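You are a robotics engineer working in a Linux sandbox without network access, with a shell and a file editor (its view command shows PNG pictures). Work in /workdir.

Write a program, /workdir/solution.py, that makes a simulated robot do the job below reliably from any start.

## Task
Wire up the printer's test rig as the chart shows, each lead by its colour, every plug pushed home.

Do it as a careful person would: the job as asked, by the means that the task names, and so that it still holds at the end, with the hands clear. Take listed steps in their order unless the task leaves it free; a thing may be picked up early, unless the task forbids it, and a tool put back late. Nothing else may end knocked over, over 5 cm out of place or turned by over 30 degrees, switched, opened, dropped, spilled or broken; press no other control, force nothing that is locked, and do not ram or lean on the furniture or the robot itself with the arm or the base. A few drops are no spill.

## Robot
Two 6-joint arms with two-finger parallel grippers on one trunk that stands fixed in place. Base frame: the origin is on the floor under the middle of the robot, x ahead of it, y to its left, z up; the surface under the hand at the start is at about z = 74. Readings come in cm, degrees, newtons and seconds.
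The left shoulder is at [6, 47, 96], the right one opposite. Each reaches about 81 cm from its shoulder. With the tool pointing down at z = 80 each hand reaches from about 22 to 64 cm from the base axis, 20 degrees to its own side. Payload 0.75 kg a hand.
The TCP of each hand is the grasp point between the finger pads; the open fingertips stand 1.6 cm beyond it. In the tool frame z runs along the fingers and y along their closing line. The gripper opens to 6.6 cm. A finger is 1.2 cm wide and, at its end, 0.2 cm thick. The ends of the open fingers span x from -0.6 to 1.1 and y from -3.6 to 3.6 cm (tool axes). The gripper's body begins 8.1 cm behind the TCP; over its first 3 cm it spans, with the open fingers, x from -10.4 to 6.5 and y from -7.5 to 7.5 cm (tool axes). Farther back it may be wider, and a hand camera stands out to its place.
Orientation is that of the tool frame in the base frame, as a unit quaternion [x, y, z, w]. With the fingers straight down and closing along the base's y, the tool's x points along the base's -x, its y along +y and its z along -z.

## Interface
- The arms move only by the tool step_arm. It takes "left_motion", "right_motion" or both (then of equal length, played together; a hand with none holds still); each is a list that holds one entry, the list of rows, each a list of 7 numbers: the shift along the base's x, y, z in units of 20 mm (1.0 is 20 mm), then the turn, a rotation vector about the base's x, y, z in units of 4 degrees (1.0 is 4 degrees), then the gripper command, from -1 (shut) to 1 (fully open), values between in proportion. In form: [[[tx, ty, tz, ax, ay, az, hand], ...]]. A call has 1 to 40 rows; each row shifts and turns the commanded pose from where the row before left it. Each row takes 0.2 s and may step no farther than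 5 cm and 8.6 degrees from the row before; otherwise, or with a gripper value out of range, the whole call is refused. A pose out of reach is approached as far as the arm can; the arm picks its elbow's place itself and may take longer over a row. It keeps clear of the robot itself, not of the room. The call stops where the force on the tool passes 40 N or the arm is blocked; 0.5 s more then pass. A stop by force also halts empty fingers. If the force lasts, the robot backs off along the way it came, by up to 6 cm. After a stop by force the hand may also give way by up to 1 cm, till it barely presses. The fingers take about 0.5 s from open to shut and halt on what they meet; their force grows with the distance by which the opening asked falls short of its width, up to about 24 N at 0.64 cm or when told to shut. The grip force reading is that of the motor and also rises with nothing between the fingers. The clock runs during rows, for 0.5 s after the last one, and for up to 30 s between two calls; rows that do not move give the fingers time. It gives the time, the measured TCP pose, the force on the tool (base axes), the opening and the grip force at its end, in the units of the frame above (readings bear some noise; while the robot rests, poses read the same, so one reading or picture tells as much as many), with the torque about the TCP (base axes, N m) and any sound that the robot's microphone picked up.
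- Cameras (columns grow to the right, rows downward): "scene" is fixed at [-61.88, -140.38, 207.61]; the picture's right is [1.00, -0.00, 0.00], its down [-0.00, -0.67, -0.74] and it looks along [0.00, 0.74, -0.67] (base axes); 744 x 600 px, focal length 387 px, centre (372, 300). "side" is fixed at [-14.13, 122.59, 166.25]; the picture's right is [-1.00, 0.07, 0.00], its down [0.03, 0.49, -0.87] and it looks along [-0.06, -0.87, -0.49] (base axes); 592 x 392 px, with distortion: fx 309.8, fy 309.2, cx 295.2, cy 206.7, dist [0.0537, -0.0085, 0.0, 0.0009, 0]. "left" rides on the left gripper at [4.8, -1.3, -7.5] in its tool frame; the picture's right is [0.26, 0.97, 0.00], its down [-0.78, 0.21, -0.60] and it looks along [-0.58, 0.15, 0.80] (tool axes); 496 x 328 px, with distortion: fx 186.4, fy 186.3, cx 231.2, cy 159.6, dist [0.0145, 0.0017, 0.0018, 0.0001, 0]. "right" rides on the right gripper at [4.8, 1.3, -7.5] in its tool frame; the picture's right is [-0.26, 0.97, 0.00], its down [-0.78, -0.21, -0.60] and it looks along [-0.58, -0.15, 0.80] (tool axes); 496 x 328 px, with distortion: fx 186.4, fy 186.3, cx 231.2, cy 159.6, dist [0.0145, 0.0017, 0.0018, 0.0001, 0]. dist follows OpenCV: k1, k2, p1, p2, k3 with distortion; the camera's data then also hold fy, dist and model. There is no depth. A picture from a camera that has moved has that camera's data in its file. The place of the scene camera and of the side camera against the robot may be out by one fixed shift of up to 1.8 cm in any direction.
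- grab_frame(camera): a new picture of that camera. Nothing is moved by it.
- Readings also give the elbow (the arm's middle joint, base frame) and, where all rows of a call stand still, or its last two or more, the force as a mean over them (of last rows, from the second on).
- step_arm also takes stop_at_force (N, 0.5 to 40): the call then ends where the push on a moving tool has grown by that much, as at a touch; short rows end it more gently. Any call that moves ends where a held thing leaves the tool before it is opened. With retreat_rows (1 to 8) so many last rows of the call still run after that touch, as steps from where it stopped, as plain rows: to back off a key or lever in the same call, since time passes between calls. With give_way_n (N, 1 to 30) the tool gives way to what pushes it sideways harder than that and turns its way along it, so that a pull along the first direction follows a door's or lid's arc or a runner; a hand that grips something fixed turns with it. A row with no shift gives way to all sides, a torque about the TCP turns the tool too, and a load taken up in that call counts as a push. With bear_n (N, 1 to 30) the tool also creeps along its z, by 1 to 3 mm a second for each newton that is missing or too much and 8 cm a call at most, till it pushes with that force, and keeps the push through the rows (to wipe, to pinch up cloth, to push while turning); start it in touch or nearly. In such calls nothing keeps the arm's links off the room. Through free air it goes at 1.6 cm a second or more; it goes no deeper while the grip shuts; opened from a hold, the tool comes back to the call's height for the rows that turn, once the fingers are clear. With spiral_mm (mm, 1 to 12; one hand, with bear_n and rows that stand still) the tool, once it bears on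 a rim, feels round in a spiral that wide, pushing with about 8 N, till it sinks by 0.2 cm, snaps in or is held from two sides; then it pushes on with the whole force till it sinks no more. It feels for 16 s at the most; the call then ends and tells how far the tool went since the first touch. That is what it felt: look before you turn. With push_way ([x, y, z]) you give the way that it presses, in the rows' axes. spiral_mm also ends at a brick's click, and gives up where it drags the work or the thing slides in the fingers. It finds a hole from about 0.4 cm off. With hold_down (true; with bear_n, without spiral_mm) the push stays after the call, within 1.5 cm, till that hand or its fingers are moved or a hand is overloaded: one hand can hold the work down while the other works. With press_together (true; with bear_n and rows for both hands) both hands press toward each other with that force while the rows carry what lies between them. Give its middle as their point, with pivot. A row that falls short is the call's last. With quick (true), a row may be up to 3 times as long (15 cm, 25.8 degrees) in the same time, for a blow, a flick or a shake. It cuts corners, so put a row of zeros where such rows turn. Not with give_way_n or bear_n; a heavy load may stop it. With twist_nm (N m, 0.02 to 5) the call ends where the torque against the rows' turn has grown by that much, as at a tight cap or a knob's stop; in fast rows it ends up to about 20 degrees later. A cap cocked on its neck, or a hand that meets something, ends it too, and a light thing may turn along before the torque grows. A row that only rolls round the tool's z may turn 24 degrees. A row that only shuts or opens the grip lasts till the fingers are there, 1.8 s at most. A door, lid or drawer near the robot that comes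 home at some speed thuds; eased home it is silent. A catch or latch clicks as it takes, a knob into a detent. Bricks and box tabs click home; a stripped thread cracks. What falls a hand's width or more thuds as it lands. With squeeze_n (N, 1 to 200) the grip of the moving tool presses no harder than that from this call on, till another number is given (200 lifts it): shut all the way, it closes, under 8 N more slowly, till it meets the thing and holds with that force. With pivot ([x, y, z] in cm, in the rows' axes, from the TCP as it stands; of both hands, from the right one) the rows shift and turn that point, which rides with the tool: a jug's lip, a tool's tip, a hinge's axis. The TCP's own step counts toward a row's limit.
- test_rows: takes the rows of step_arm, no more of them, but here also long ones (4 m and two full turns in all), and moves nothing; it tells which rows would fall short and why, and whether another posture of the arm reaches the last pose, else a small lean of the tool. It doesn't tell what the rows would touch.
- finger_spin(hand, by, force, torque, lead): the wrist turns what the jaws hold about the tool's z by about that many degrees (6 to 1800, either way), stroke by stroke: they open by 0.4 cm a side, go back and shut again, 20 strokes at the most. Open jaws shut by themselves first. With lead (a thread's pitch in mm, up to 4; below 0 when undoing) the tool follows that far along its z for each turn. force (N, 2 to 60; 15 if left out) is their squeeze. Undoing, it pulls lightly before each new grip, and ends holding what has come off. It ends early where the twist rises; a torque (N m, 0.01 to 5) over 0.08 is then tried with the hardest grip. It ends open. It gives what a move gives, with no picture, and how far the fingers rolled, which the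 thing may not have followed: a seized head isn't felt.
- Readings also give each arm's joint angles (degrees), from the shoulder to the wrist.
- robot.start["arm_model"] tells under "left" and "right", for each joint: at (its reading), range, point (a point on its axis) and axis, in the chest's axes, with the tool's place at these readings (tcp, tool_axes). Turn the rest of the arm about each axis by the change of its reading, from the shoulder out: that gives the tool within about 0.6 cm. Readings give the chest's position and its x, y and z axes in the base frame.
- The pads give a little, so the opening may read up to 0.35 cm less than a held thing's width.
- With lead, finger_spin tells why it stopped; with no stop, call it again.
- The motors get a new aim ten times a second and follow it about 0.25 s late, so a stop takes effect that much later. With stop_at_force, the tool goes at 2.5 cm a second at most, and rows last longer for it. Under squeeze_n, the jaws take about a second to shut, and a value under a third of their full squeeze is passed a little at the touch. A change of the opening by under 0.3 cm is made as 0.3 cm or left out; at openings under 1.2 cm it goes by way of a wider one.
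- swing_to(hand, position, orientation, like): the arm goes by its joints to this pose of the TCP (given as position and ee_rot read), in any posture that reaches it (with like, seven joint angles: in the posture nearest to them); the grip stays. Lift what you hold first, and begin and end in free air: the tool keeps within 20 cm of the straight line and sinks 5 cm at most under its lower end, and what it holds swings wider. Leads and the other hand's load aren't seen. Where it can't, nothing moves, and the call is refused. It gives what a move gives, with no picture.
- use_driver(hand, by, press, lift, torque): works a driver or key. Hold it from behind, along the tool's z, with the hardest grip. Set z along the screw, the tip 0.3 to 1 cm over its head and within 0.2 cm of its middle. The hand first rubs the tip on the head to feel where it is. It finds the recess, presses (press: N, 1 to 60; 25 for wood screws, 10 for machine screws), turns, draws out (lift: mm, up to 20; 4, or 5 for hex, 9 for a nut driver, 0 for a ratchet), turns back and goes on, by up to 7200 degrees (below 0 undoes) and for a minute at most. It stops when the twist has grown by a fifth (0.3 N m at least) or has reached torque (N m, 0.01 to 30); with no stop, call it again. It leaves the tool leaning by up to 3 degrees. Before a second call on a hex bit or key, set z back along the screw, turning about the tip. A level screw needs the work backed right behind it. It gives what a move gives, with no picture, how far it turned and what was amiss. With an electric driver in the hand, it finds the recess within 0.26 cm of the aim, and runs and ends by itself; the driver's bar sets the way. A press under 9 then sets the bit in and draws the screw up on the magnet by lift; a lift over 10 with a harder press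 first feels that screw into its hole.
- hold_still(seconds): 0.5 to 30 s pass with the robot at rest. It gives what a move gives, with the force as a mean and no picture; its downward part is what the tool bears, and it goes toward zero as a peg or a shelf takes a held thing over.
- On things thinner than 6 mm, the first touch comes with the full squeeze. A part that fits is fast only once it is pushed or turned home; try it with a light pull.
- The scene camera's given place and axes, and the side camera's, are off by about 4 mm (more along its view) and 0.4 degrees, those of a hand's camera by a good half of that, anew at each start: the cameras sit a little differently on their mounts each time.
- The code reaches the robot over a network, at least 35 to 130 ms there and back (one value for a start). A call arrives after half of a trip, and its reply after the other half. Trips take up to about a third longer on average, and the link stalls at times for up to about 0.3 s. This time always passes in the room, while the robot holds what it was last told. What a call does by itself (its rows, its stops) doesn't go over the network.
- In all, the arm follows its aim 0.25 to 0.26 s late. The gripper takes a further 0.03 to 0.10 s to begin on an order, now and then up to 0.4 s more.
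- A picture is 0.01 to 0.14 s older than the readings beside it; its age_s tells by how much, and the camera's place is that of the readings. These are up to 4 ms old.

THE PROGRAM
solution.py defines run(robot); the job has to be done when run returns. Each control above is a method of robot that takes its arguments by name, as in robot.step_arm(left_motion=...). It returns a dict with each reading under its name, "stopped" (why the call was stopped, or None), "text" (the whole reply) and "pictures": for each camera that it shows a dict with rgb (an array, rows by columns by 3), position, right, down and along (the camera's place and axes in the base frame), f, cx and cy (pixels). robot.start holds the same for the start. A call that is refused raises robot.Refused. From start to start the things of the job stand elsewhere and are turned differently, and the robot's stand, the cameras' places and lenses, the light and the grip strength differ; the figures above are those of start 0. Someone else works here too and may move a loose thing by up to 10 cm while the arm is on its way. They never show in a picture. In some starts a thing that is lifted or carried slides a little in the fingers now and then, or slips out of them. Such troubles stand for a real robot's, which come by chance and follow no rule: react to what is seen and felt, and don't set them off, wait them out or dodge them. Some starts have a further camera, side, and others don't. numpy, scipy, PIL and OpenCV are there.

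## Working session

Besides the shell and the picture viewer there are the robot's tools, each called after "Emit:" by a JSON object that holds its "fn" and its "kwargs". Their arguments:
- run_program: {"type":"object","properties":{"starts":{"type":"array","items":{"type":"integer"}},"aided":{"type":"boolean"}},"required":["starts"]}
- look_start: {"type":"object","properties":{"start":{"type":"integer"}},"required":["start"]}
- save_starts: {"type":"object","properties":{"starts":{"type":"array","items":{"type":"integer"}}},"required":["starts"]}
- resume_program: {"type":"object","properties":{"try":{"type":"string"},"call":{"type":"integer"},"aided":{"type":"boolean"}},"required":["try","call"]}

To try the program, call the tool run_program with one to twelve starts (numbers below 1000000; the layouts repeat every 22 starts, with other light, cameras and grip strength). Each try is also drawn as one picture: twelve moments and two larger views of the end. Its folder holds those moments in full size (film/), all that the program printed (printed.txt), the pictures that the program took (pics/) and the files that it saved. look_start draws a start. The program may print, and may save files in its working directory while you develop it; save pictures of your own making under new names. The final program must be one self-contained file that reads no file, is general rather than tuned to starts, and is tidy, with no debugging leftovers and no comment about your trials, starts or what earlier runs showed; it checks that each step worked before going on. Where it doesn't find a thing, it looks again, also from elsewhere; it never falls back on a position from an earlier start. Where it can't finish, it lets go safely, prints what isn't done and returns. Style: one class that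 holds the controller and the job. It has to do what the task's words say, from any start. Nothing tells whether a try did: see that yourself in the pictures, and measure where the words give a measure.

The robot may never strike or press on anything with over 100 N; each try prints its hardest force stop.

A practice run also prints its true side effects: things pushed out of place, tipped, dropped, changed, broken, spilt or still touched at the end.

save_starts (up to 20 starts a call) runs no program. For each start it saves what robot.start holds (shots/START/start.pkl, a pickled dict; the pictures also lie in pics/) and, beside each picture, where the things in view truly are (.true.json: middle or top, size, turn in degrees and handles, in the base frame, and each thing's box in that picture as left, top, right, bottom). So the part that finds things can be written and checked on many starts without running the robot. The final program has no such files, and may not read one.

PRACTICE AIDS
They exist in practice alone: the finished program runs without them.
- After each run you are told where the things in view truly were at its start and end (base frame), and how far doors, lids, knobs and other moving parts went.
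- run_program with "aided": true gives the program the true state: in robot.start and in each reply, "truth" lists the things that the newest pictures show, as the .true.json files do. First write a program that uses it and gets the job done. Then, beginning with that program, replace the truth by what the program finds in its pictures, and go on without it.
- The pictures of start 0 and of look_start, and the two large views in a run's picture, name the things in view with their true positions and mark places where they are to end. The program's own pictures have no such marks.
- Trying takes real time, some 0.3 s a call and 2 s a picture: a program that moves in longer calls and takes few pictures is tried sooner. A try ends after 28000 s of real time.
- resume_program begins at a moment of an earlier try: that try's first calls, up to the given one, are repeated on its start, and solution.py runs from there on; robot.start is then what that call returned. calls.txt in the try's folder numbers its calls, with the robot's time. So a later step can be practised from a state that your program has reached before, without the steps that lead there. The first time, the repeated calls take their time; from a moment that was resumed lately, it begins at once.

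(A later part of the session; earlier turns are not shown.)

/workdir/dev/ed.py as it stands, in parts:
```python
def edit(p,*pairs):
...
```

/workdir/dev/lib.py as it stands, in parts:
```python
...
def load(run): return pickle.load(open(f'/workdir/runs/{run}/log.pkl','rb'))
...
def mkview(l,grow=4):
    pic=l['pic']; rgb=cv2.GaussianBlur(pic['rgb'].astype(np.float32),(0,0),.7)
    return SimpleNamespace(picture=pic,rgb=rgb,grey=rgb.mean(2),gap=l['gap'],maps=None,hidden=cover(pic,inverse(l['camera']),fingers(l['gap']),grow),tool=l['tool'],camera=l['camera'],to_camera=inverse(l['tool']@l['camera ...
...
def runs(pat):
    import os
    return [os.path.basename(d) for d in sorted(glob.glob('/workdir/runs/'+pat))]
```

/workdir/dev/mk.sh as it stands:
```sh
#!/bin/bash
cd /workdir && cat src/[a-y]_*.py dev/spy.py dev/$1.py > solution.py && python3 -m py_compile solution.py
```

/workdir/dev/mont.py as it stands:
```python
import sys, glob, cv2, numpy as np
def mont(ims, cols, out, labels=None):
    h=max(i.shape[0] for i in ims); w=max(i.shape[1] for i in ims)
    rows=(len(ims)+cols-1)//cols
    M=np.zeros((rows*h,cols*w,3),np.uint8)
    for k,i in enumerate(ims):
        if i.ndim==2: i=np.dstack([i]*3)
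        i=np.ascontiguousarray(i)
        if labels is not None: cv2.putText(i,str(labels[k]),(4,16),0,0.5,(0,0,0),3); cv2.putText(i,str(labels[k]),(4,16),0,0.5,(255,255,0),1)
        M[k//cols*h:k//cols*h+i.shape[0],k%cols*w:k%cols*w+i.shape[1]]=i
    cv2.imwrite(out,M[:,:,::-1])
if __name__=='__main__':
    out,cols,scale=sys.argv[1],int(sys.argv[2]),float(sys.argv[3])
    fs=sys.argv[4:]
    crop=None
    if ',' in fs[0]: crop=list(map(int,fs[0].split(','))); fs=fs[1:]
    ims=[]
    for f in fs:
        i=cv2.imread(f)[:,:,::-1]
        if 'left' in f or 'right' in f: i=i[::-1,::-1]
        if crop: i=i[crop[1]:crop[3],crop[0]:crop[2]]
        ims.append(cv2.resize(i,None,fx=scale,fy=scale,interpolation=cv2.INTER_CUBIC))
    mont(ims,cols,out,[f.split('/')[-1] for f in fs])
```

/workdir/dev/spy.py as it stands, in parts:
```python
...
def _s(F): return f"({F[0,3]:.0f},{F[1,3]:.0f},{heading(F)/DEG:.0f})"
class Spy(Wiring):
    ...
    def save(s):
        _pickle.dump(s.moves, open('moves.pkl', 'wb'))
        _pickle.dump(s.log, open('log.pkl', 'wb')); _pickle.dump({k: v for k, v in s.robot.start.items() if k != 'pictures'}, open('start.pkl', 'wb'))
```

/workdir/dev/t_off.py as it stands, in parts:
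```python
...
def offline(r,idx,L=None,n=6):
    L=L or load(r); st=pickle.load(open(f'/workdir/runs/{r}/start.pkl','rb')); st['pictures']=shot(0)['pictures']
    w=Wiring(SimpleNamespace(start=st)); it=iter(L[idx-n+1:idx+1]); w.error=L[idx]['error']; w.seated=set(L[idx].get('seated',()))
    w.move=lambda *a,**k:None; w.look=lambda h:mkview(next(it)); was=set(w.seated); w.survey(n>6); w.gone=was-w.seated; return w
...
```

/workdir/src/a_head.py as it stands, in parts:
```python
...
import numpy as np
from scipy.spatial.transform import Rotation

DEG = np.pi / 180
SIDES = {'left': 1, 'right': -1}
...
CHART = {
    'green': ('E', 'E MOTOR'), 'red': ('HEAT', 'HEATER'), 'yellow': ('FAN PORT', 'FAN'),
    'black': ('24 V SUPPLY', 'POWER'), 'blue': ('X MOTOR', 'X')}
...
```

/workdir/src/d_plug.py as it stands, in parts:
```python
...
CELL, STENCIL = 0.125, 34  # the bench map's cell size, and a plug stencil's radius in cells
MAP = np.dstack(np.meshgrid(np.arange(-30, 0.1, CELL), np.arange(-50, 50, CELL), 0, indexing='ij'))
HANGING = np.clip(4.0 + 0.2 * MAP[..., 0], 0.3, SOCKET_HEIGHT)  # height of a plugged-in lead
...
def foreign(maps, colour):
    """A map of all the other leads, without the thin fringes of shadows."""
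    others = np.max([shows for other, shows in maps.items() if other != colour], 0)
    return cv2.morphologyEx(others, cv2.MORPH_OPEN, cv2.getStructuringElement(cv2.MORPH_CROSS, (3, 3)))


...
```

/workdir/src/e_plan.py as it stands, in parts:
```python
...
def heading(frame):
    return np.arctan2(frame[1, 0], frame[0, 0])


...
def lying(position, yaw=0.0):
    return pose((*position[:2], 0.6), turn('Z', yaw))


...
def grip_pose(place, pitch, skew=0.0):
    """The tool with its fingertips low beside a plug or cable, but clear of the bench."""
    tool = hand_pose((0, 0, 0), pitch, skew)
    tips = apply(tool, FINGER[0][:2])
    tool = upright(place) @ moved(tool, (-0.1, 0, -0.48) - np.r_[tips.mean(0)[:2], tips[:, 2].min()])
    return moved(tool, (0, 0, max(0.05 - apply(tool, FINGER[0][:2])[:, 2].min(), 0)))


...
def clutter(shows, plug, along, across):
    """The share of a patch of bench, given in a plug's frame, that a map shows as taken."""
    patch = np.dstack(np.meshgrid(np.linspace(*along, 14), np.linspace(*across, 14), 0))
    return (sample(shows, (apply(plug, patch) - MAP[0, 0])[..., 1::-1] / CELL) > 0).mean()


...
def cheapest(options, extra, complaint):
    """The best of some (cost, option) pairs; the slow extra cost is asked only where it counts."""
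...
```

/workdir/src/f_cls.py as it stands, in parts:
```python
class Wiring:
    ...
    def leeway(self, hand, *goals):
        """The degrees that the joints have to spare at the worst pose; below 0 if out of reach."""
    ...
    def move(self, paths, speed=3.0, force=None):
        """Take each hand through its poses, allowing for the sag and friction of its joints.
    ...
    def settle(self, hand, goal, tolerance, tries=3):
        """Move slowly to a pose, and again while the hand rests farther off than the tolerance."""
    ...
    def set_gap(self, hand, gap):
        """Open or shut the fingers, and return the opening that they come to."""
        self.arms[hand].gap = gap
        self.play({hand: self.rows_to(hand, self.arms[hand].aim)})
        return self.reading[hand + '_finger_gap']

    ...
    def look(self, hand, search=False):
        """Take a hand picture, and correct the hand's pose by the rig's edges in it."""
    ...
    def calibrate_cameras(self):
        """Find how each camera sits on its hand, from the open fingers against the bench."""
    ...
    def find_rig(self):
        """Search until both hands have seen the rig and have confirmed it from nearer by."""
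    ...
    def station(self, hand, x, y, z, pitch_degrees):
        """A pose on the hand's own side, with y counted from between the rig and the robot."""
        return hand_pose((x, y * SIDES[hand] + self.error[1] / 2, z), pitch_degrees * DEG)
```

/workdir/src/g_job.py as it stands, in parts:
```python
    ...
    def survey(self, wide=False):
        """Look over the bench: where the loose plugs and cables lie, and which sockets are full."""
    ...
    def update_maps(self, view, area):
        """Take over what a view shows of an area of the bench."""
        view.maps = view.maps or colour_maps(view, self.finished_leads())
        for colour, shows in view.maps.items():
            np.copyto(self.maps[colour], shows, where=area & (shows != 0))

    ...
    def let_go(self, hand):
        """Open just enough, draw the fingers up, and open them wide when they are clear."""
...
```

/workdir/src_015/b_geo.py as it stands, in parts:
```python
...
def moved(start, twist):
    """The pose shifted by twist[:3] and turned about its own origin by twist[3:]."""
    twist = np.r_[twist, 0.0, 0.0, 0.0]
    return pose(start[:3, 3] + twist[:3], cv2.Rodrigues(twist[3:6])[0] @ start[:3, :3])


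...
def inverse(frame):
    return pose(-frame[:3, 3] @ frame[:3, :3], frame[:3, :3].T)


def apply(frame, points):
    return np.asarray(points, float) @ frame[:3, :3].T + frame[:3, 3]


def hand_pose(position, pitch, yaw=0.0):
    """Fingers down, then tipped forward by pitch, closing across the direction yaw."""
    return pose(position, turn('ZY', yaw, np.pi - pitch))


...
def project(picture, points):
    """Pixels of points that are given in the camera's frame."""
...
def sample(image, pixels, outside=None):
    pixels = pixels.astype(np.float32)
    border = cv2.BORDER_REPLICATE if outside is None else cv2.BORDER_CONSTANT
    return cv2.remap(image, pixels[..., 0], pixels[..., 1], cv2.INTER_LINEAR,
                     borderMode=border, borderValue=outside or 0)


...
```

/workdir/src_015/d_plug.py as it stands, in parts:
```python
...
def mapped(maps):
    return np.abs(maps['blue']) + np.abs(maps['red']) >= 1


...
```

View /workdir/v/a.png

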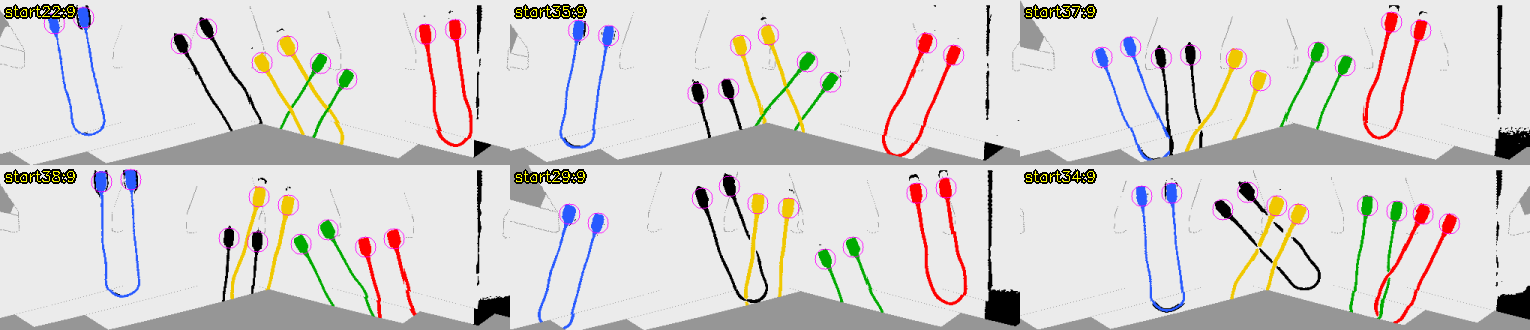

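```bash
cd /workdir; cp -r src src_016; cat > dev/e10.py <<'E'
def run(robot):
    w = Spy(robot)
    try:
        w.calibrate_cameras(); w.find_rig(); w.survey()
        for pair in ((2,30),(17,17),(30,2)):
            try:
                w.move({h:[w.station(h,-19,y,11,-22)] for h,y in zip(SIDES,pair)})
            except RuntimeError as e: print(e)
            for h in SIDES: w.look(h)
    finally:
        w.save(); print(' ' * 2500)
E
dev/mk.sh e10; python3 -c "import mujoco" 2>&1 | tail -1; cat dev/t_off.py
```

```text
# offline replay of surveys + planning
from lib import *
exec(compile(open('/workdir/src/f_cls.py').read()+open('/workdir/src/g_job.py').read(),'cls','exec'))
_s=lambda F:f"({F[0,3]:.0f},{F[1,3]:.0f},{heading(F)/DEG:.0f})"
def offline(r,idx,L=None,n=6):
    L=L or load(r); st=pickle.load(open(f'/workdir/runs/{r}/start.pkl','rb')); st['pictures']=shot(0)['pictures']
    w=Wiring(SimpleNamespace(start=st)); it=iter(L[idx-n+1:idx+1]); w.error=L[idx]['error']; w.seated=set(L[idx].get('seated',()))
    w.move=lambda *a,**k:None; w.look=lambda h:mkview(next(it)); was=set(w.seated); w.survey(n>6); w.gone=was-w.seated; return w
if __name__=='__main__':
  for r in runs(sys.argv[1]):
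    L=load(r); S=[i for i,l in enumerate(L) if l['tag']=='survey'][5::6]
    for i in S[::int(sys.argv[2])]:
        t=time.time(); w=offline(r,i,L); t1=time.time()
        if not w.plugs: print(r,i,'none',len(w.seated),w.gone); continue
        p,av=w.choose_plug(); ways=w.ways_in(p.socket); g=w.choose_grip(p,ways); w.arms[g.hand].held=inverse(g.tool)@p.pose; t2=time.time()
        sp=_s(w.choose_spot(p,g,ways,av)) if av is not None or not g.direct else ''
        print(r[4:],i,'lost',10-len(w.seated)-len(w.plugs),w.gone or '','min %.2f'%min(q.score for q in w.plugs),p.colour,_s(p.pose),p.socket,'aside'*(av is not None),g.hand[0],round(g.pitch/DEG),g.length,g.skew,'h%.2f'%w.hindrance(p.colour,p.pose),sp,'%.0f/%.0f/%.0f s'%(t1-t,t2-t1,time.time()-t2))
```

Emit:
{"fn": "run_program", "kwargs": {"starts": [0,7,12,13,15,16], "aided": true}}

```text
start 0: the program ran to its end; ended at 27 s after 33 calls; force stops 0; side effects: none; picture: runs/017_start0/film.png
truly, at the start (base frame, cm): black lead middle [37.4, 6.6, 74.3]; black plug middle [46.2, 14.7, 74.6], turned -59.0 degrees; black plug middle [48.7, 10.4, 74.6], turned -59.0 degrees; blue lead middle [38.7, 31.0, 74.3]; blue plug middle [49.7, 35.7, 74.6], turned -79.0 degrees; blue plug middle [50.6, 30.8, 74.6], turned -79.0 degrees; green lead middle [31.6, -5.3, 74.4]; green plug middle [42.9, -8.9, 74.6], turned -121.0 degrees; green plug middle [40.3, -13.4, 74.6], turned -121.0 degrees; red lead middle [36.8, -30.5, 74.3]; red plug middle [48.1, -26.2, 74.6], turned -81.0 degrees; red plug middle [48.8, -31.1, 74.6], turned -81.0 degrees; yellow lead middle [34.6, -7.1, 74.4]; yellow plug middle [43.2, 1.2, 74.6], turned -60.0 degrees; yellow plug middle [46.0, -3.0, 74.6], turned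 -58.0 degrees; thumb nut middle [41.5, 47.0, 74.5], turned -90.0 degrees
truly, at the end (base frame, cm): black lead middle [37.4, 6.6, 74.3]; black plug middle [46.2, 14.7, 74.6], turned -59.0 degrees; black plug middle [48.7, 10.4, 74.6], turned -59.0 degrees; blue lead middle [38.7, 31.0, 74.3]; blue plug middle [49.7, 35.7, 74.6], turned -79.0 degrees; blue plug middle [50.6, 30.8, 74.6], turned -79.0 degrees; green lead middle [31.6, -5.3, 74.4]; green plug middle [42.9, -8.9, 74.6], turned -121.0 degrees; red lead middle [36.8, -30.5, 74.3]; red plug middle [48.1, -26.2, 74.6], turned -81.0 degrees; red plug middle [48.8, -31.1, 74.6], turned -81.0 degrees; yellow lead middle [34.6, -7.1, 74.4]; yellow plug middle [43.2, 1.2, 74.6], turned -60.0 degrees; yellow plug middle [46.0, -3.0, 74.6], turned -58.0 degrees; thumb nut middle [41.5, 47.0, 74.5], turned -90.0 degrees; carriage wheel middle [33.0, 50.0, 74.5], turned -90.0 degrees

start 7: the program ran to its end; ended at 27 s after 32 calls; force stops 0; side effects: none; picture: runs/017_start7/film.png
truly, at the start (base frame, cm): black lead middle [38.1, 16.3, 74.4]; black plug middle [48.0, 22.8, 74.6], turned -68.0 degrees; black plug middle [50.0, 18.2, 74.6], turned -68.0 degrees; blue lead middle [33.5, 45.6, 74.3]; blue plug middle [45.3, 44.6, 74.6], turned -107.0 degrees; blue plug middle [43.8, 39.8, 74.6], turned -107.0 degrees; green lead middle [28.2, -4.6, 74.3]; green plug middle [37.9, 2.2, 74.6], turned -67.0 degrees; green plug middle [39.9, -2.4, 74.6], turned -67.0 degrees; red lead middle [37.9, -17.6, 74.3]; red plug middle [49.0, -13.0, 74.6], turned -79.0 degrees; red plug middle [50.0, -17.9, 74.6], turned -79.0 degrees; yellow lead middle [35.3, 12.0, 74.3]; yellow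 plug middle [47.3, 13.1, 74.6], turned -96.0 degrees; yellow plug middle [46.7, 8.1, 74.6], turned -96.0 degrees; star nut middle [45.5, -36.5, 74.6], turned -70.0 degrees
truly, at the end (base frame, cm): black lead middle [38.1, 16.3, 74.4]; black plug middle [48.0, 22.8, 74.6], turned -68.0 degrees; black plug middle [50.0, 18.2, 74.6], turned -68.0 degrees; blue lead middle [33.5, 45.6, 74.3]; blue plug middle [45.3, 44.6, 74.6], turned -107.0 degrees; blue plug middle [43.8, 39.8, 74.6], turned -107.0 degrees; green lead middle [28.2, -4.6, 74.3]; green plug middle [37.9, 2.2, 74.6], turned -67.0 degrees; green plug middle [39.9, -2.4, 74.6], turned -67.0 degrees; red lead middle [37.9, -17.6, 74.3]; red plug middle [49.0, -13.0, 74.6], turned -79.0 degrees; red plug middle [50.0, -17.9, 74.6], turned -79.0 degrees; yellow lead middle [35.3, 12.0, 74.3]; yellow plug middle [47.3, 13.1, 74.6], turned -96.0 degrees; yellow plug middle [46.7, 8.1, 74.6], turned -96.0 degrees; star nut middle [45.5, -36.5, 74.6], turned -70.0 degrees

start 12: the program ran to its end; ended at 29 s after 33 calls; force stops 0; side effects: none; picture: runs/017_start12/film.png
truly, at the start (base frame, cm): black lead middle [34.0, -4.0, 74.3]; black plug middle [40.9, 6.0, 74.6], turned -45.0 degrees; black plug middle [44.0, 2.0, 74.6], turned -49.0 degrees; blue lead middle [32.0, 15.7, 74.3]; blue plug middle [43.3, 19.3, 74.6], turned -84.0 degrees; blue plug middle [43.8, 14.3, 74.6], turned -84.0 degrees; green lead middle [29.8, -19.1, 74.3]; green plug middle [41.8, -18.4, 74.6], turned -98.0 degrees; green plug middle [40.8, -23.2, 74.6], turned -99.0 degrees; red lead middle [29.1, -24.8, 74.4]; red plug middle [40.5, -27.8, 74.6], turned -117.0 degrees; red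 plug middle [38.8, -32.3, 74.6], turned -117.0 degrees; yellow lead middle [30.5, -0.4, 74.4]; yellow plug middle [41.9, -3.5, 74.6], turned -114.0 degrees; yellow plug middle [40.5, -7.2, 74.6], turned -116.0 degrees; thumb nut middle [36.5, 42.0, 74.5], turned -90.0 degrees
truly, at the end (base frame, cm): black lead middle [34.0, -4.0, 74.3]; black plug middle [40.9, 6.0, 74.6], turned -45.0 degrees; black plug middle [44.0, 2.0, 74.6], turned -49.0 degrees; blue lead middle [32.0, 15.7, 74.3]; blue plug middle [43.3, 19.3, 74.6], turned -84.0 degrees; blue plug middle [43.8, 14.3, 74.6], turned -84.0 degrees; green lead middle [29.8, -19.1, 74.3]; green plug middle [41.8, -18.4, 74.6], turned -98.0 degrees; green plug middle [40.8, -23.2, 74.6], turned -99.0 degrees; red lead middle [29.1, -24.8, 74.4]; red plug middle [40.5, -27.8, 74.6], turned -117.0 degrees; red plug middle [38.8, -32.3, 74.6], turned -117.0 degrees; yellow lead middle [30.5, -0.4, 74.4]; yellow plug middle [41.9, -3.5, 74.6], turned -114.0 degrees; yellow plug middle [40.5, -7.2, 74.6], turned -116.0 degrees; carriage wheel middle [28.0, 45.0, 74.5], turned -90.0 degrees

start 13: the program ran to its end; ended at 30 s after 33 calls; force stops 0; side effects: none; picture: runs/017_start13/film.png
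truly, at the start (base frame, cm): black lead middle [27.1, 7.8, 74.4]; black plug middle [38.0, 13.4, 74.6], turned -74.0 degrees; black plug middle [38.7, 8.3, 74.6], turned -72.0 degrees; blue lead middle [36.5, 32.6, 74.3]; blue plug middle [48.4, 33.1, 74.6], turned -100.0 degrees; blue plug middle [47.6, 28.1, 74.6], turned -100.0 degrees; green lead middle [32.3, 0.0, 74.5]; green plug middle [43.2, -5.3, 74.6], turned -129.0 degrees; green plug middle [39.8, -9.1, 74.6], turned -126.0 degrees; red lead middle [34.7, -22.6, 74.3]; red plug middle [46.5, -25.0, 74.6], turned -114.0 degrees; red plug middle [44.5, -29.6, 74.6], turned -114.0 degrees; yellow lead middle [35.9, 0.2, 74.4]; yellow plug middle [46.2, 6.4, 74.6], turned -72.0 degrees; yellow plug middle [47.9, 1.8, 74.6], turned -70.0 degrees; star nut middle [45.5, -46.5, 74.6], turned -70.0 degrees
truly, at the end (base frame, cm): black lead middle [27.1, 7.8, 74.4]; black plug middle [38.0, 13.4, 74.6], turned -74.0 degrees; black plug middle [38.7, 8.3, 74.6], turned -72.0 degrees; blue lead middle [36.5, 32.6, 74.3]; blue plug middle [48.4, 33.1, 74.6], turned -100.0 degrees; blue plug middle [47.6, 28.1, 74.6], turned -100.0 degrees; green lead middle [32.3, 0.0, 74.5]; green plug middle [43.2, -5.3, 74.6], turned -129.0 degrees; green plug middle [39.8, -9.1, 74.6], turned -126.0 degrees; red lead middle [34.7, -22.6, 74.3]; red plug middle [46.5, -25.0, 74.6], turned -114.0 degrees; red plug middle [44.5, -29.6, 74.6], turned -114.0 degrees; yellow lead middle [35.9, 0.2, 74.4]; yellow plug middle [46.2, 6.4, 74.6], turned -72.0 degrees; yellow plug middle [47.9, 1.8, 74.6], turned -70.0 degrees; thumb nut middle [41.5, 47.0, 74.5], turned -90.0 degrees

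start 15: the program ran to its end; ended at 28 s after 33 calls; force stops 0; side effects: none; picture: runs/017_start15/film.png
truly, at the start (base frame, cm): black lead middle [32.6, 22.3, 74.4]; black plug middle [43.9, 26.2, 74.6], turned -81.0 degrees; black plug middle [44.5, 21.2, 74.6], turned -84.0 degrees; blue lead middle [34.1, 29.5, 74.3]; blue plug middle [44.0, 36.1, 74.6], turned -68.0 degrees; blue plug middle [45.8, 31.4, 74.6], turned -68.0 degrees; green lead middle [33.3, 2.5, 74.3]; green plug middle [44.9, -0.3, 74.6], turned -116.0 degrees; green plug middle [42.7, -4.8, 74.6], turned -116.0 degrees; red lead middle [38.1, -11.8, 74.3]; red plug middle [50.1, -12.5, 74.6], turned -105.0 degrees; red plug middle [48.8, -17.3, 74.6], turned -105.0 degrees; yellow lead middle [31.6, 16.5, 74.4]; yellow plug middle [44.0, 13.3, 74.6], turned -111.0 degrees; yellow plug middle [40.3, 9.4, 74.6], turned -110.0 degrees; star nut middle [45.5, -41.5, 74.6], turned -70.0 degrees
truly, at the end (base frame, cm): black lead middle [32.6, 22.3, 74.4]; black plug middle [43.9, 26.2, 74.6], turned -81.0 degrees; black plug middle [44.5, 21.2, 74.6], turned -84.0 degrees; blue lead middle [34.1, 29.5, 74.3]; blue plug middle [44.0, 36.1, 74.6], turned -68.0 degrees; blue plug middle [45.8, 31.4, 74.6], turned -68.0 degrees; green lead middle [33.3, 2.5, 74.3]; green plug middle [44.9, -0.3, 74.6], turned -116.0 degrees; green plug middle [42.7, -4.8, 74.6], turned -116.0 degrees; red lead middle [38.1, -11.8, 74.3]; red plug middle [50.1, -12.5, 74.6], turned -105.0 degrees; red plug middle [48.8, -17.3, 74.6], turned -105.0 degrees; yellow lead middle [31.6, 16.5, 74.4]; yellow plug middle [44.0, 13.3, 74.6], turned -111.0 degrees; yellow plug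 middle [40.3, 9.4, 74.6], turned -110.0 degrees; thumb nut middle [41.5, 52.0, 74.5], turned -90.0 degrees

start 16: the program ran to its end; ended at 32 s after 33 calls; force stops 0; side effects: none; picture: runs/017_start16/film.png
truly, at the start (base frame, cm): black lead middle [29.5, 4.9, 74.4]; black plug middle [41.4, 6.4, 74.6], turned -93.0 degrees; black plug middle [40.8, 1.6, 74.6], turned -96.0 degrees; blue lead middle [39.4, 24.6, 74.3]; blue plug middle [50.8, 27.8, 74.6], turned -86.0 degrees; blue plug middle [51.1, 22.8, 74.6], turned -87.0 degrees; green lead middle [31.3, -13.2, 74.3]; green plug middle [40.3, -5.4, 74.6], turned -61.0 degrees; green plug middle [42.7, -9.8, 74.6], turned -61.0 degrees; red lead middle [29.4, -21.6, 74.3]; red plug middle [40.1, -16.1, 74.6], turned -75.0 degrees; red plug middle [41.4, -20.9, 74.6], turned -75.0 degrees; yellow lead middle [36.4, 1.9, 74.3]; yellow plug middle [48.5, 1.2, 74.6], turned -105.0 degrees; yellow plug middle [47.0, -3.6, 74.6], turned -103.0 degrees; star nut middle [45.5, -46.5, 74.6], turned -70.0 degrees
truly, at the end (base frame, cm): black lead middle [29.5, 4.9, 74.4]; black plug middle [41.4, 6.4, 74.6], turned -93.0 degrees; black plug middle [40.8, 1.6, 74.6], turned -96.0 degrees; blue lead middle [39.4, 24.6, 74.3]; blue plug middle [50.8, 27.8, 74.6], turned -86.0 degrees; blue plug middle [51.1, 22.8, 74.6], turned -87.0 degrees; green lead middle [31.3, -13.2, 74.3]; green plug middle [40.3, -5.4, 74.6], turned -61.0 degrees; green plug middle [42.7, -9.8, 74.6], turned -61.0 degrees; red lead middle [29.4, -21.6, 74.3]; red plug middle [40.1, -16.1, 74.6], turned -75.0 degrees; red plug middle [41.4, -20.9, 74.6], turned -75.0 degrees; yellow lead middle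 [36.4, 1.9, 74.3]; yellow plug middle [48.5, 1.2, 74.6], turned -105.0 degrees; yellow plug middle [47.0, -3.6, 74.6], turned -103.0 degrees; thumb nut middle [41.5, 47.0, 74.5], turned -90.0 degrees
```

```bash
cd /workdir/dev; cat > t_top.py <<'E'
# top-down mosaic: t_top.py cols scale x0,x1,y0,y1 run:i0-i1 ...
from lib import *
def top(L,idx,box,res,h=0.35):
    x0,x1,y0,y1=box; G=np.dstack(np.meshgrid(np.arange(x1,x0,-res),np.arange(y1,y0,-res),h,indexing='ij')); out=np.zeros(G.shape,np.uint8); best=np.full(G.shape[:2],1e9)
    for i in idx:
        v=mkview(L[i]); loc=apply(v.to_camera,G); px=project(v.picture,loc); d=np.linalg.norm(loc,axis=2)
        ok=(sample((v.hidden==0).astype(np.float32),px,0)>.9)&(loc[...,2]>2)&(d<best)
        im=cv2.remap(v.picture['rgb'],*px.astype(np.float32).transpose(2,0,1),cv2.INTER_CUBIC); out[ok]=im[ok]; best[ok]=d[ok]
    return out
if __name__=='__main__':
    ims=[]
    for a in sys.argv[4:]:
        r,i=a.split(':')[:2]; i=list(map(int,i.split('-'))); i=range(i[0],i[1]+1) if len(i)>1 else range(i[0]-5,i[0]+1); box=list(map(float,sys.argv[3].split(','))); dy=float((a.split(':')+[0])[2]); box[2]+=dy; box[3]+=dy
        ims.append(top(load(r),i,box,1/float(sys.argv[2])))
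    mont(ims,int(sys.argv[1]),'/workdir/v/a.png',[a[4:] for a in sys.argv[4:]])
E
python3 t_top.py 3 15 -36,-2,-17,17 017_start0:4-15:-5 017_start7:4-15 017_start12:4-15 017_start13:4-15 017_start15:4-15:14 017_start16:4-15
```

```text
(no output)
```

View /workdir/v/a.png

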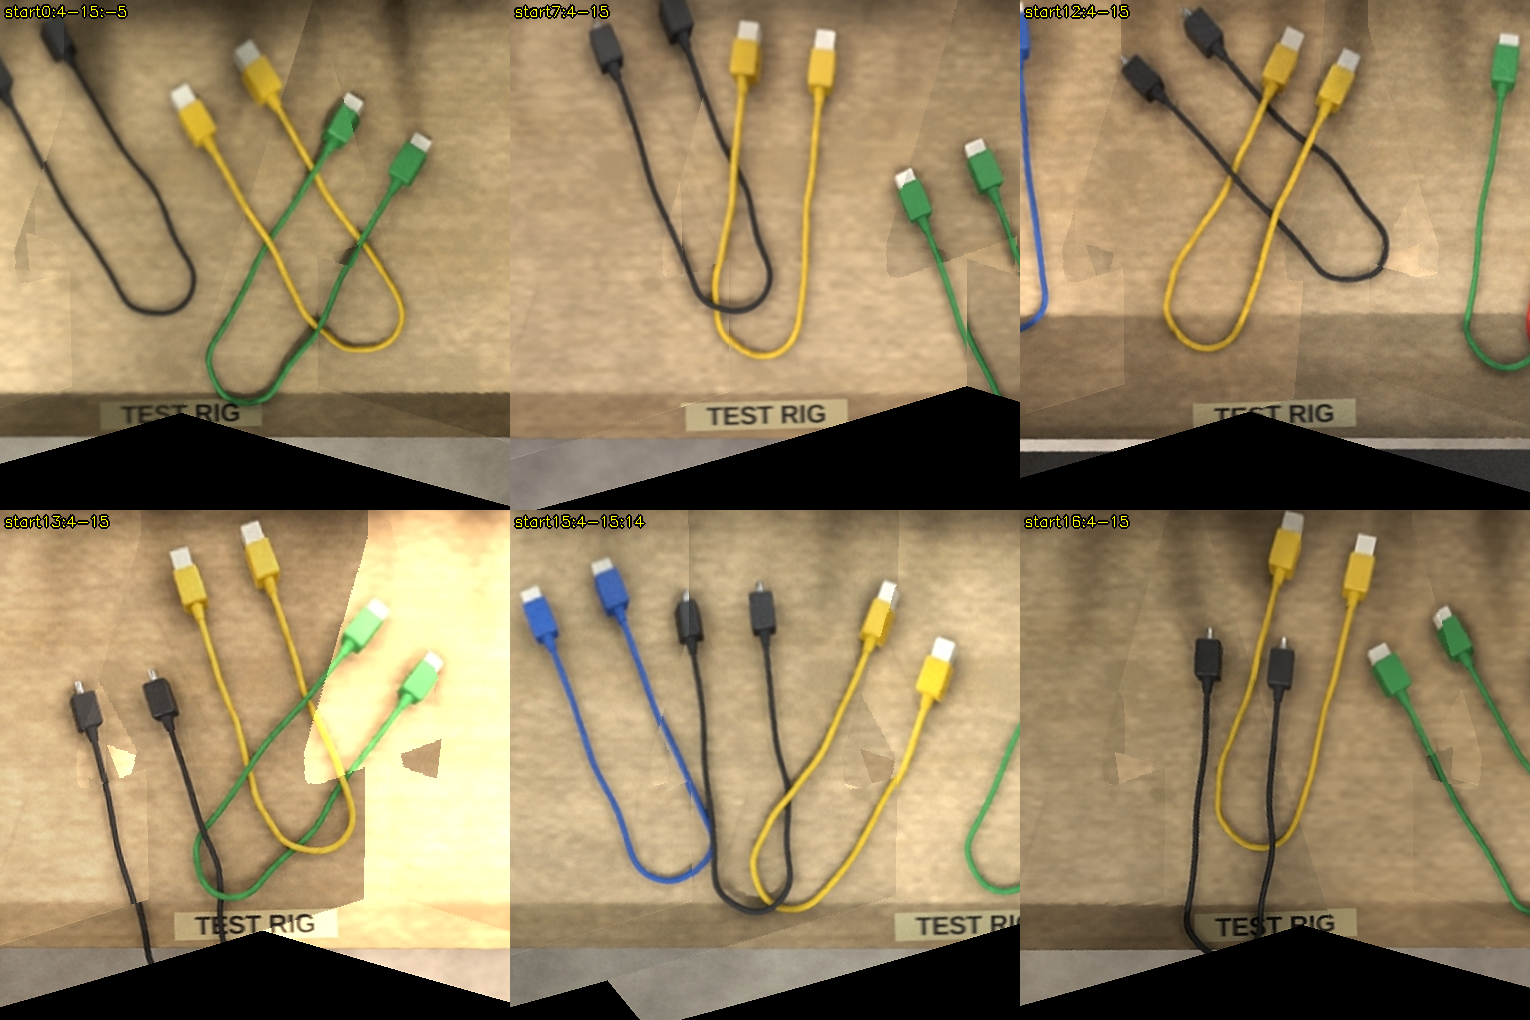

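```bash
cd /workdir/dev; cat ed.py; python3 - <<'E'
from ed import *
edit('src/d_plug.py',("np.arange(-30, 0.1, CELL)","np.arange(-36, 0.1, CELL)"))
edit('src/a_head.py',("from scipy.spatial.transform","from scipy.sparse import diags\nfrom scipy.sparse.csgraph import dijkstra\nfrom scipy.spatial.transform"))
E
cat > ../src/e_trace.py <<'E'


# ---------------------------------------------------------------- cables on the map

def trace(maps, colour, first, second):
    """Points 0.5 cm apart along a lead, from one plug to the other."""
    own, others = cv2.blur(maps[colour], (3, 3)), foreign(maps, colour)
    cost = np.where(own > -0.3, 3 - 2 * own, np.where(cv2.dilate(others, None) > 0, 5, 60))
    cost[:, [0, -1]] = 1e4
    width, cost = cost.shape[1], cost.ravel()
    steps = {1: 1.0, width: 1.0, width - 1: 1.41, width + 1: 1.41}
    graph = diags([length * (cost[step:] + cost[:-step]) for step, length in steps.items()], list(steps))
    start, end = (np.linalg.norm(MAP - apply(plug, (-2.2, 0, 0)), axis=2).argmin()
                  for plug in (first, second))
    toward, cells = dijkstra(graph, False, end, True)[1], [start]
    while cells[-1] != end:
        cells.append(toward[cells[-1]])
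    path = np.r_[[first[:2, 3]], cv2.blur(MAP.reshape(-1, 3)[cells, :2], (1, 7)), [second[:2, 3]]]
    arc = np.r_[0, np.cumsum(np.hypot(*np.diff(path, axis=0).T))]
    return np.stack([np.interp(np.arange(0, arc[-1], 0.5), arc, column) for column in path.T], 1)


def meetings(first, second):
    """Where two paths cross: the index along each, the point, and the crossing's sense."""
    first, second = first @ (1, 1j), second @ (1, 1j)
    along, across = np.diff(first)[:, None], np.diff(second)
    between, sense = second[:-1] - first[:-1, None], (along.conj() * across).imag + 1e-9
    shares = [(between.conj() * way).imag / sense for way in (across, along)]
    hits = np.argwhere(np.all([(share >= 0) & (share < 1) for share in shares], 0))
    points = [first[i] + shares[0][i, k] * along[i, 0] for i, k in hits]
    return [(i, k, (point.real, point.imag), np.sign(sense[i, k])) for (i, k), point in zip(hits, points)]
E
cat > t_tr.py <<'E'
from t_off import *
from t_top import top
from itertools import combinations
COL=dict(blue=(40,90,255),green=(0,170,0),red=(255,0,0),yellow=(240,200,0),black=(0,0,0)); ims=[]
for r in runs(sys.argv[1]):
    L=load(r); w=offline(r,9,L); V=[mkview(l) for l in L[10:16]]
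    for width in (np.inf,20,13,8):
        for v in V: w.update_maps(v,(np.abs(MAP[...,1]-v.eye[1])<width)&(MAP[...,0]<-17))
    t=time.time(); P={c:trace(w.maps,c,*[p.pose for p in w.plugs if p.colour==c]) for c in CHART}
    im=np.full(MAP.shape,150,np.uint8); im[mapped(w.maps)]=235
    for c in ('black','blue','green','red','yellow'): im[w.maps[c]>0]=COL[c]
    px=lambda p:np.int32(((np.array(p)-MAP[0,0,:2])/CELL)[...,::-1])
    for c in P:
        for q in px(P[c]): im[q[1],q[0]]=(255,0,255)
    s=''
    for a,b in combinations(CHART,2):
        for i,k,p,sg in meetings(P[a],P[b]):
            va,vb=(clutter(w.maps[c],lying(p),(-.15,.15),(-.15,.15)) for c in (a,b)); s+=f' | {a[:3]}{i/2} {b[:3]}{k/2} {sg:.0f} {va:.1f}/{vb:.1f}'
            cv2.circle(im,px(p),9,COL[a if va>vb else b],1)
    print(r,[len(p)/2 for p in P.values()],s,round(time.time()-t,1)); ims.append(np.ascontiguousarray(im[::-1,-70:110:-1]))
mont(ims,2,'/workdir/v/a.png',[r[4:] for r in runs(sys.argv[1])])
E
python3 t_tr.py '017*'
```

```text
def edit(p,*pairs):
    p='/workdir/'+p; s=open(p).read()
    for a,b in pairs:
        if isinstance(a,tuple):
            i=s.index(a[0]); j=s.index(a[1],i) if a[1] else len(s); s=s[:i]+b+s[j:]
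        else:
            assert s.count(a)==1,(a,s.count(a)); s=s.replace(a,b)
    open(p,'w').write(s)
017_start0 [14.0, 41.5, 21.0, 42.0, 42.0]  | gre3.5 yel13.5 -1 1.0/0.0 | gre4.0 yel13.0 1 0.2/0.4 0.4
017_start12 [42.0, 41.5, 19.5, 18.5, 42.0]  | gre23.5 red19.0 -1 0.9/0.0 | gre30.5 red11.5 1 0.0/1.0 | yel4.0 bla10.5 -1 1.0/0.0 | yel5.5 bla9.0 1 1.0/0.0 0.4
017_start13 [18.5, 41.5, 41.5, 38.5, 42.0]  0.4
017_start15 [41.5, 41.5, 41.0, 42.0, 42.0]  | yel13.0 bla29.0 -1 1.0/0.0 | yel21.0 bla22.0 1 0.0/0.6 0.4
017_start16 [41.5, 41.0, 41.5, 41.0, 42.5]  | yel22.0 bla29.0 1 0.0/0.3 0.5
017_start7 [38.0, 42.0, 42.0, 42.5, 42.0]  | yel7.5 bla30.5 -1 1.0/0.0 | yel16.0 bla18.5 1 0.1/0.1 0.5
```

View /workdir/v/a.png

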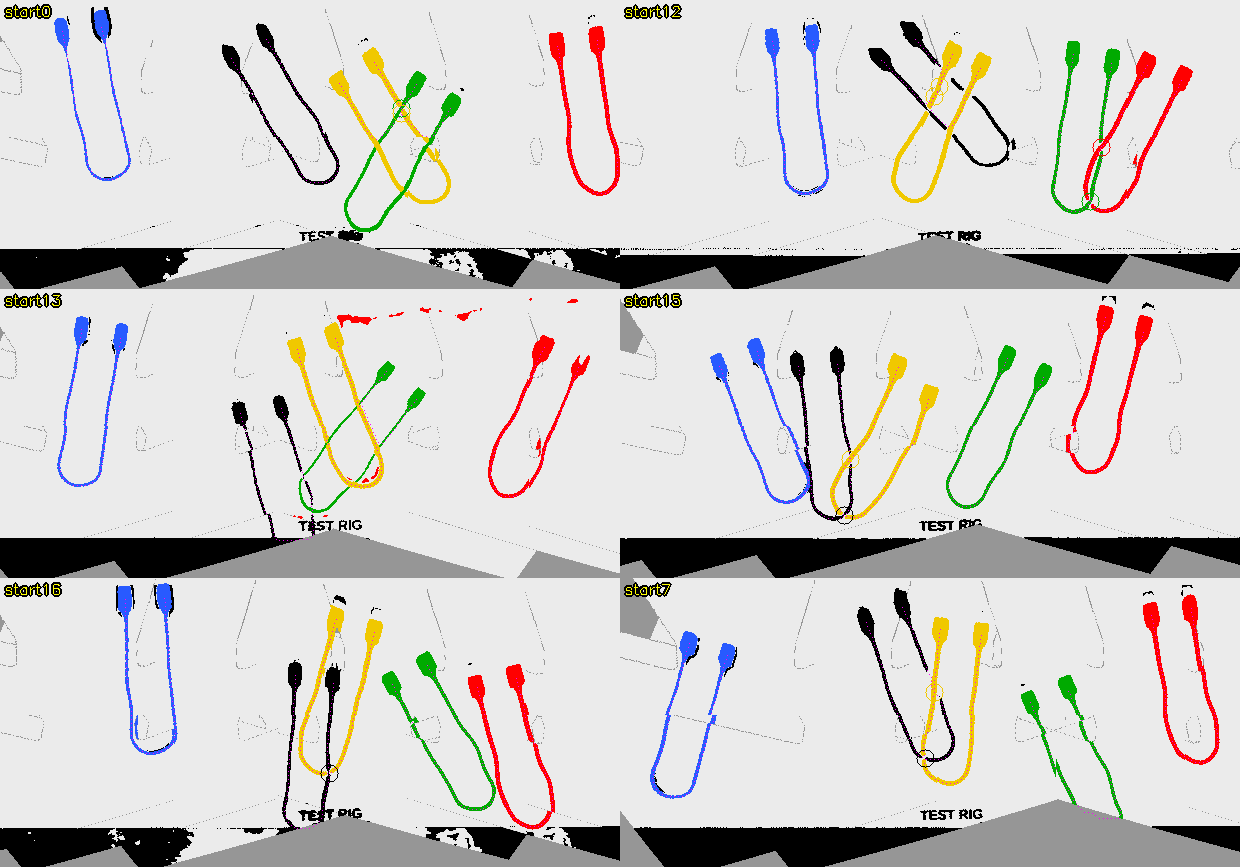

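```bash
cd /workdir/dev; sed -i 's/> 0, 5, 60))/> 0, 35, 80))/' ../src/e_trace.py; python3 t_tr.py '017*'; cat > t_reach.py <<'E'
from t_off import *
w=offline('017_start0',9); print(w.error[:4])
for yaw in (-90,-45,0,45,90):
  for pitch in (0,):
    print('yaw',yaw)
    for x in (-22,-26,-30,-34,-38): print(x,' '.join('%3d'%max(w.leeway('left',hand_pose((x,y,1.7),pitch*DEG,yaw*DEG)),-9) for y in range(-12,34,4)))
for z in (14,18,22,26,30):
    print('z',z,' '.join('%3d'%max(w.leeway('left',hand_pose((-12,y,z),0,90*DEG)),-9) for y in range(-12,34,4)))
E
python3 t_reach.py
```

```text
017_start0 [41.5, 41.5, 41.5, 42.0, 42.0]  | gre3.0 yel34.5 -1 1.0/0.0 | gre9.0 yel9.0 1 0.0/1.0 | gre29.0 yel15.5 -1 1.0/0.1 | gre35.5 yel28.5 1 0.9/0.0 0.5
017_start12 [42.0, 41.5, 41.0, 19.0, 42.0]  | gre23.5 red19.0 -1 0.9/0.0 | gre30.5 red11.5 1 0.0/1.0 | yel3.0 bla11.5 -1 1.0/0.0 | yel5.5 bla9.0 1 1.0/0.0 0.5
017_start13 [42.0, 41.5, 41.5, 38.5, 42.0]  | gre5.5 yel32.0 -1 0.6/0.9 | gre11.5 yel12.0 1 0.8/0.5 | gre28.0 yel18.5 -1 0.0/1.0 | gre33.0 yel25.5 1 0.0/1.0 | gre16.5 bla28.5 -1 0.0/0.1 | gre21.5 bla24.5 1 1.0/0.0 0.5
017_start15 [41.5, 41.5, 41.0, 42.0, 42.0]  | yel13.0 bla29.0 -1 1.0/0.0 | yel21.0 bla22.0 1 0.0/0.6 0.5
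017_start16 [41.5, 41.0, 41.5, 41.0, 42.5]  | yel22.0 bla29.0 1 0.0/0.3 0.4
017_start7 [38.0, 42.0, 42.0, 42.5, 42.0]  | yel7.5 bla30.5 -1 1.0/0.0 | yel16.0 bla18.5 1 0.1/0.1 0.4
[-3.17 -2.26 -0.01 -0.01]
yaw -90
-22  -1   2  10  10  10  10  10  10  10  10  10  10
-26  -1   6  10  10  10  10  10  10  10  10   9   6
-30  -1  10  10  10  10  10  10  10  10   9   6   3
-34   2  10  10  10  10  10  10  10  10   7   3   0
-38   4  10  10  10  10  10  10  10   9   5   0  -2
yaw -45
-22  -1   2  10  10  10  10  10  10  10  10  10  10
-26  -1   6  10  10  10  10  10  10  10  10   9   7
-30  -1  10  10  10  10  10  10  10  10   9   6   3
-34   2  10  10  10  10  10  10  10  10   7   3   0
-38   4  10  10  10  10  10  10  10   9   5   1  -2
yaw 0
-22  -1   1  10  10  10  10  10  10  10  10  10  10
-26  -1   6  10  10  10  10  10  10  10  10   9   7
-30  -1  10  10  10  10  10  10  10  10   9   6   3
-34   2  10  10  10  10  10  10  10  10   7   3   0
-38   4  10  10  10  10  10  10  10   9   5   1  -2
yaw 45
-22  -1   1  10  10  10  10  10  10  10  10  10  10
-26  -1   6  10  10  10  10  10  10  10  10   9   7
-30  -1  10  10  10  10  10  10  10  10   9   6   3
-34   2  10  10  10  10  10  10  10  10   7   3   0
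-38   4  10  10  10  10  10  10  10   9   5   1  -2
yaw 90
-22  -1   1  10  10  10  10  10  10  10  10  10  10
-26  -1   6  10  10  10  10  10  10  10  10   9   7
-30  -2   6   7   9  10  10  10  10  10   9   6   3
-34   1   2   3   4   5   7   9  10  10   7   3   0
-38  -2  -1  -1   0   0   1   3   5   7   5   1  -2
z 14  -1  -1  -1  10  10  10  10  10  10  10  10  10
z 18  -1  -1  -1  10  10  10  10  10  10  10  10  10
z 22  -1  -1  -1  10  10  10  10  10  10  10  10  10
z 26  -1  -1  -1  -1  10  10  10  10  10  10  10  10
z 30  -1  -1  -1  -1  -1  10  10  10  10  10  10  10
```

```bash
cd /workdir; cat > dev/e11.py <<'E'
from itertools import combinations
def full(w):
    w.survey(); V=[]
    for pair in ((30,2),(17,17),(2,30)):
        w.move({h:[w.station(h,-19,y,12,-22)] for h,y in zip(SIDES,pair)})
        V+=[w.look(h) for h in SIDES]
    for width in (np.inf,20,13,8):
        for v in V: w.update_maps(v,(np.abs(MAP[...,1]-v.eye[1])<width)&(MAP[...,0]<-17))
    P={c:trace(w.maps,c,*e) for c in CHART if len(e:=[p.pose for p in w.plugs if p.colour==c])==2}; n=Counter(); s=''
    for a,b in combinations(P,2):
        for i,k,p,sg in meetings(P[a],P[b]):
            va,vb=(clutter(w.maps[c],lying(p),(-.15,.15),(-.15,.15)) for c in (a,b)); s+=f' | {a[:3]}{i/2} {b[:3]}{k/2} {sg:.0f} {va:.1f}/{vb:.1f}'; n[a]+=1; n[b]+=1
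    print('P X',len(w.log)-1,s); return P,n
def run(robot):
    w = Spy(robot)
    try:
        w.calibrate_cameras(); w.find_rig(); P,n=full(w)
        c=max(('green','yellow'),key=lambda c:n[c]+.5*(c=='yellow')*(n[c]<3)); path=P[c]; others=foreign(w.maps,c); mid=len(path)//2; opts=[]
        ends=(path[0]+path[-1])/2; axis=ends-path[mid]; yaw=np.arctan2(axis[1],axis[0]); reach=np.hypot(*axis)
        for i in range(mid-10,mid+11):
            t=path[i+2]-path[i-2]
            for flip,hand in product((1,-1),SIDES):
                place=moved(lying(path[i],np.arctan2(flip*t[1],flip*t[0])),(0,0,-.1)); tool=grip_pose(place,0)
                if w.leeway(hand,tool,moved(tool,(*axis*.6,24)))>0:
                    opts.append((abs(i-mid)*.1+10*clutter(others,place,(-.9,.9),(-1.3,1.3))-.002*SIDES[hand]*(path[i][1]-w.error[1])+.01*abs(heading(place)),hand,tool,i))
        _,hand,tool,i=min(opts,key=lambda o:o[0]); print('P',c,hand,i,mid,_s(tool),reach)
        frame=lying(ends,yaw); lanes=[]
        for x,y,a in product((-7,-9),np.arange(-30,31,1.),np.arange(-.6,.61,.15)):
            lane=lying((x,y),a); lanes.append((30*clutter(others,lane,(-20,3),(-4,4))+30*clutter(others,lane,(-4,3),(-5,5))+.03*abs(y-ends[1])+.5*abs(a),lane))
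        def ok(lane):
            t=lane@inverse(frame)@tool; return 0 if w.leeway(hand,t,moved(t,(*lane[:2,0]*14,23)))>0 else np.inf
        lane=cheapest(lanes,ok,'no lane'); print('P lane',_s(lane)); goal=lane@inverse(frame)@tool
        other,=set(SIDES)-{hand}; arm=w.arms[hand]; arm.gap=2.4
        w.move({other:[w.station(other,-17,33,15,5)],hand:[moved(tool,(0,0,10)),moved(tool,(0,0,2))]})
        w.settle(hand,moved(tool,(0,0,1.5)),(.25,.25,.3)); w.settle(hand,tool,(.3,.3,.12),2); w.look(hand); print('P w',w.set_gap(hand,0))
        w.move({hand:[moved(tool,(*frame[:2,0]*d,z)) for d,z in ((1,6),(4,13),(9,19),(11,25))]},1.0); w.look(hand); robot.hold_still(seconds=6); robot.grab_frame(camera='scene')
        w.move({hand:[moved(goal,(*lane[:2,0]*d,z)) for d,z in ((14,23),)]},1.0); robot.hold_still(seconds=3); w.look(hand)
        w.move({hand:[moved(goal,(*lane[:2,0]*d,z)) for d,z in ((18,19),(13,16),(8,13),(3,8),(0,.3))]},.6); w.look(hand); print('P w',w.reading[hand+'_finger_gap'])
        w.let_go(hand); full(w)
    finally:
        w.save(); print(' ' * 2500)
E
dev/mk.sh e11
```

```text
(no output)
```

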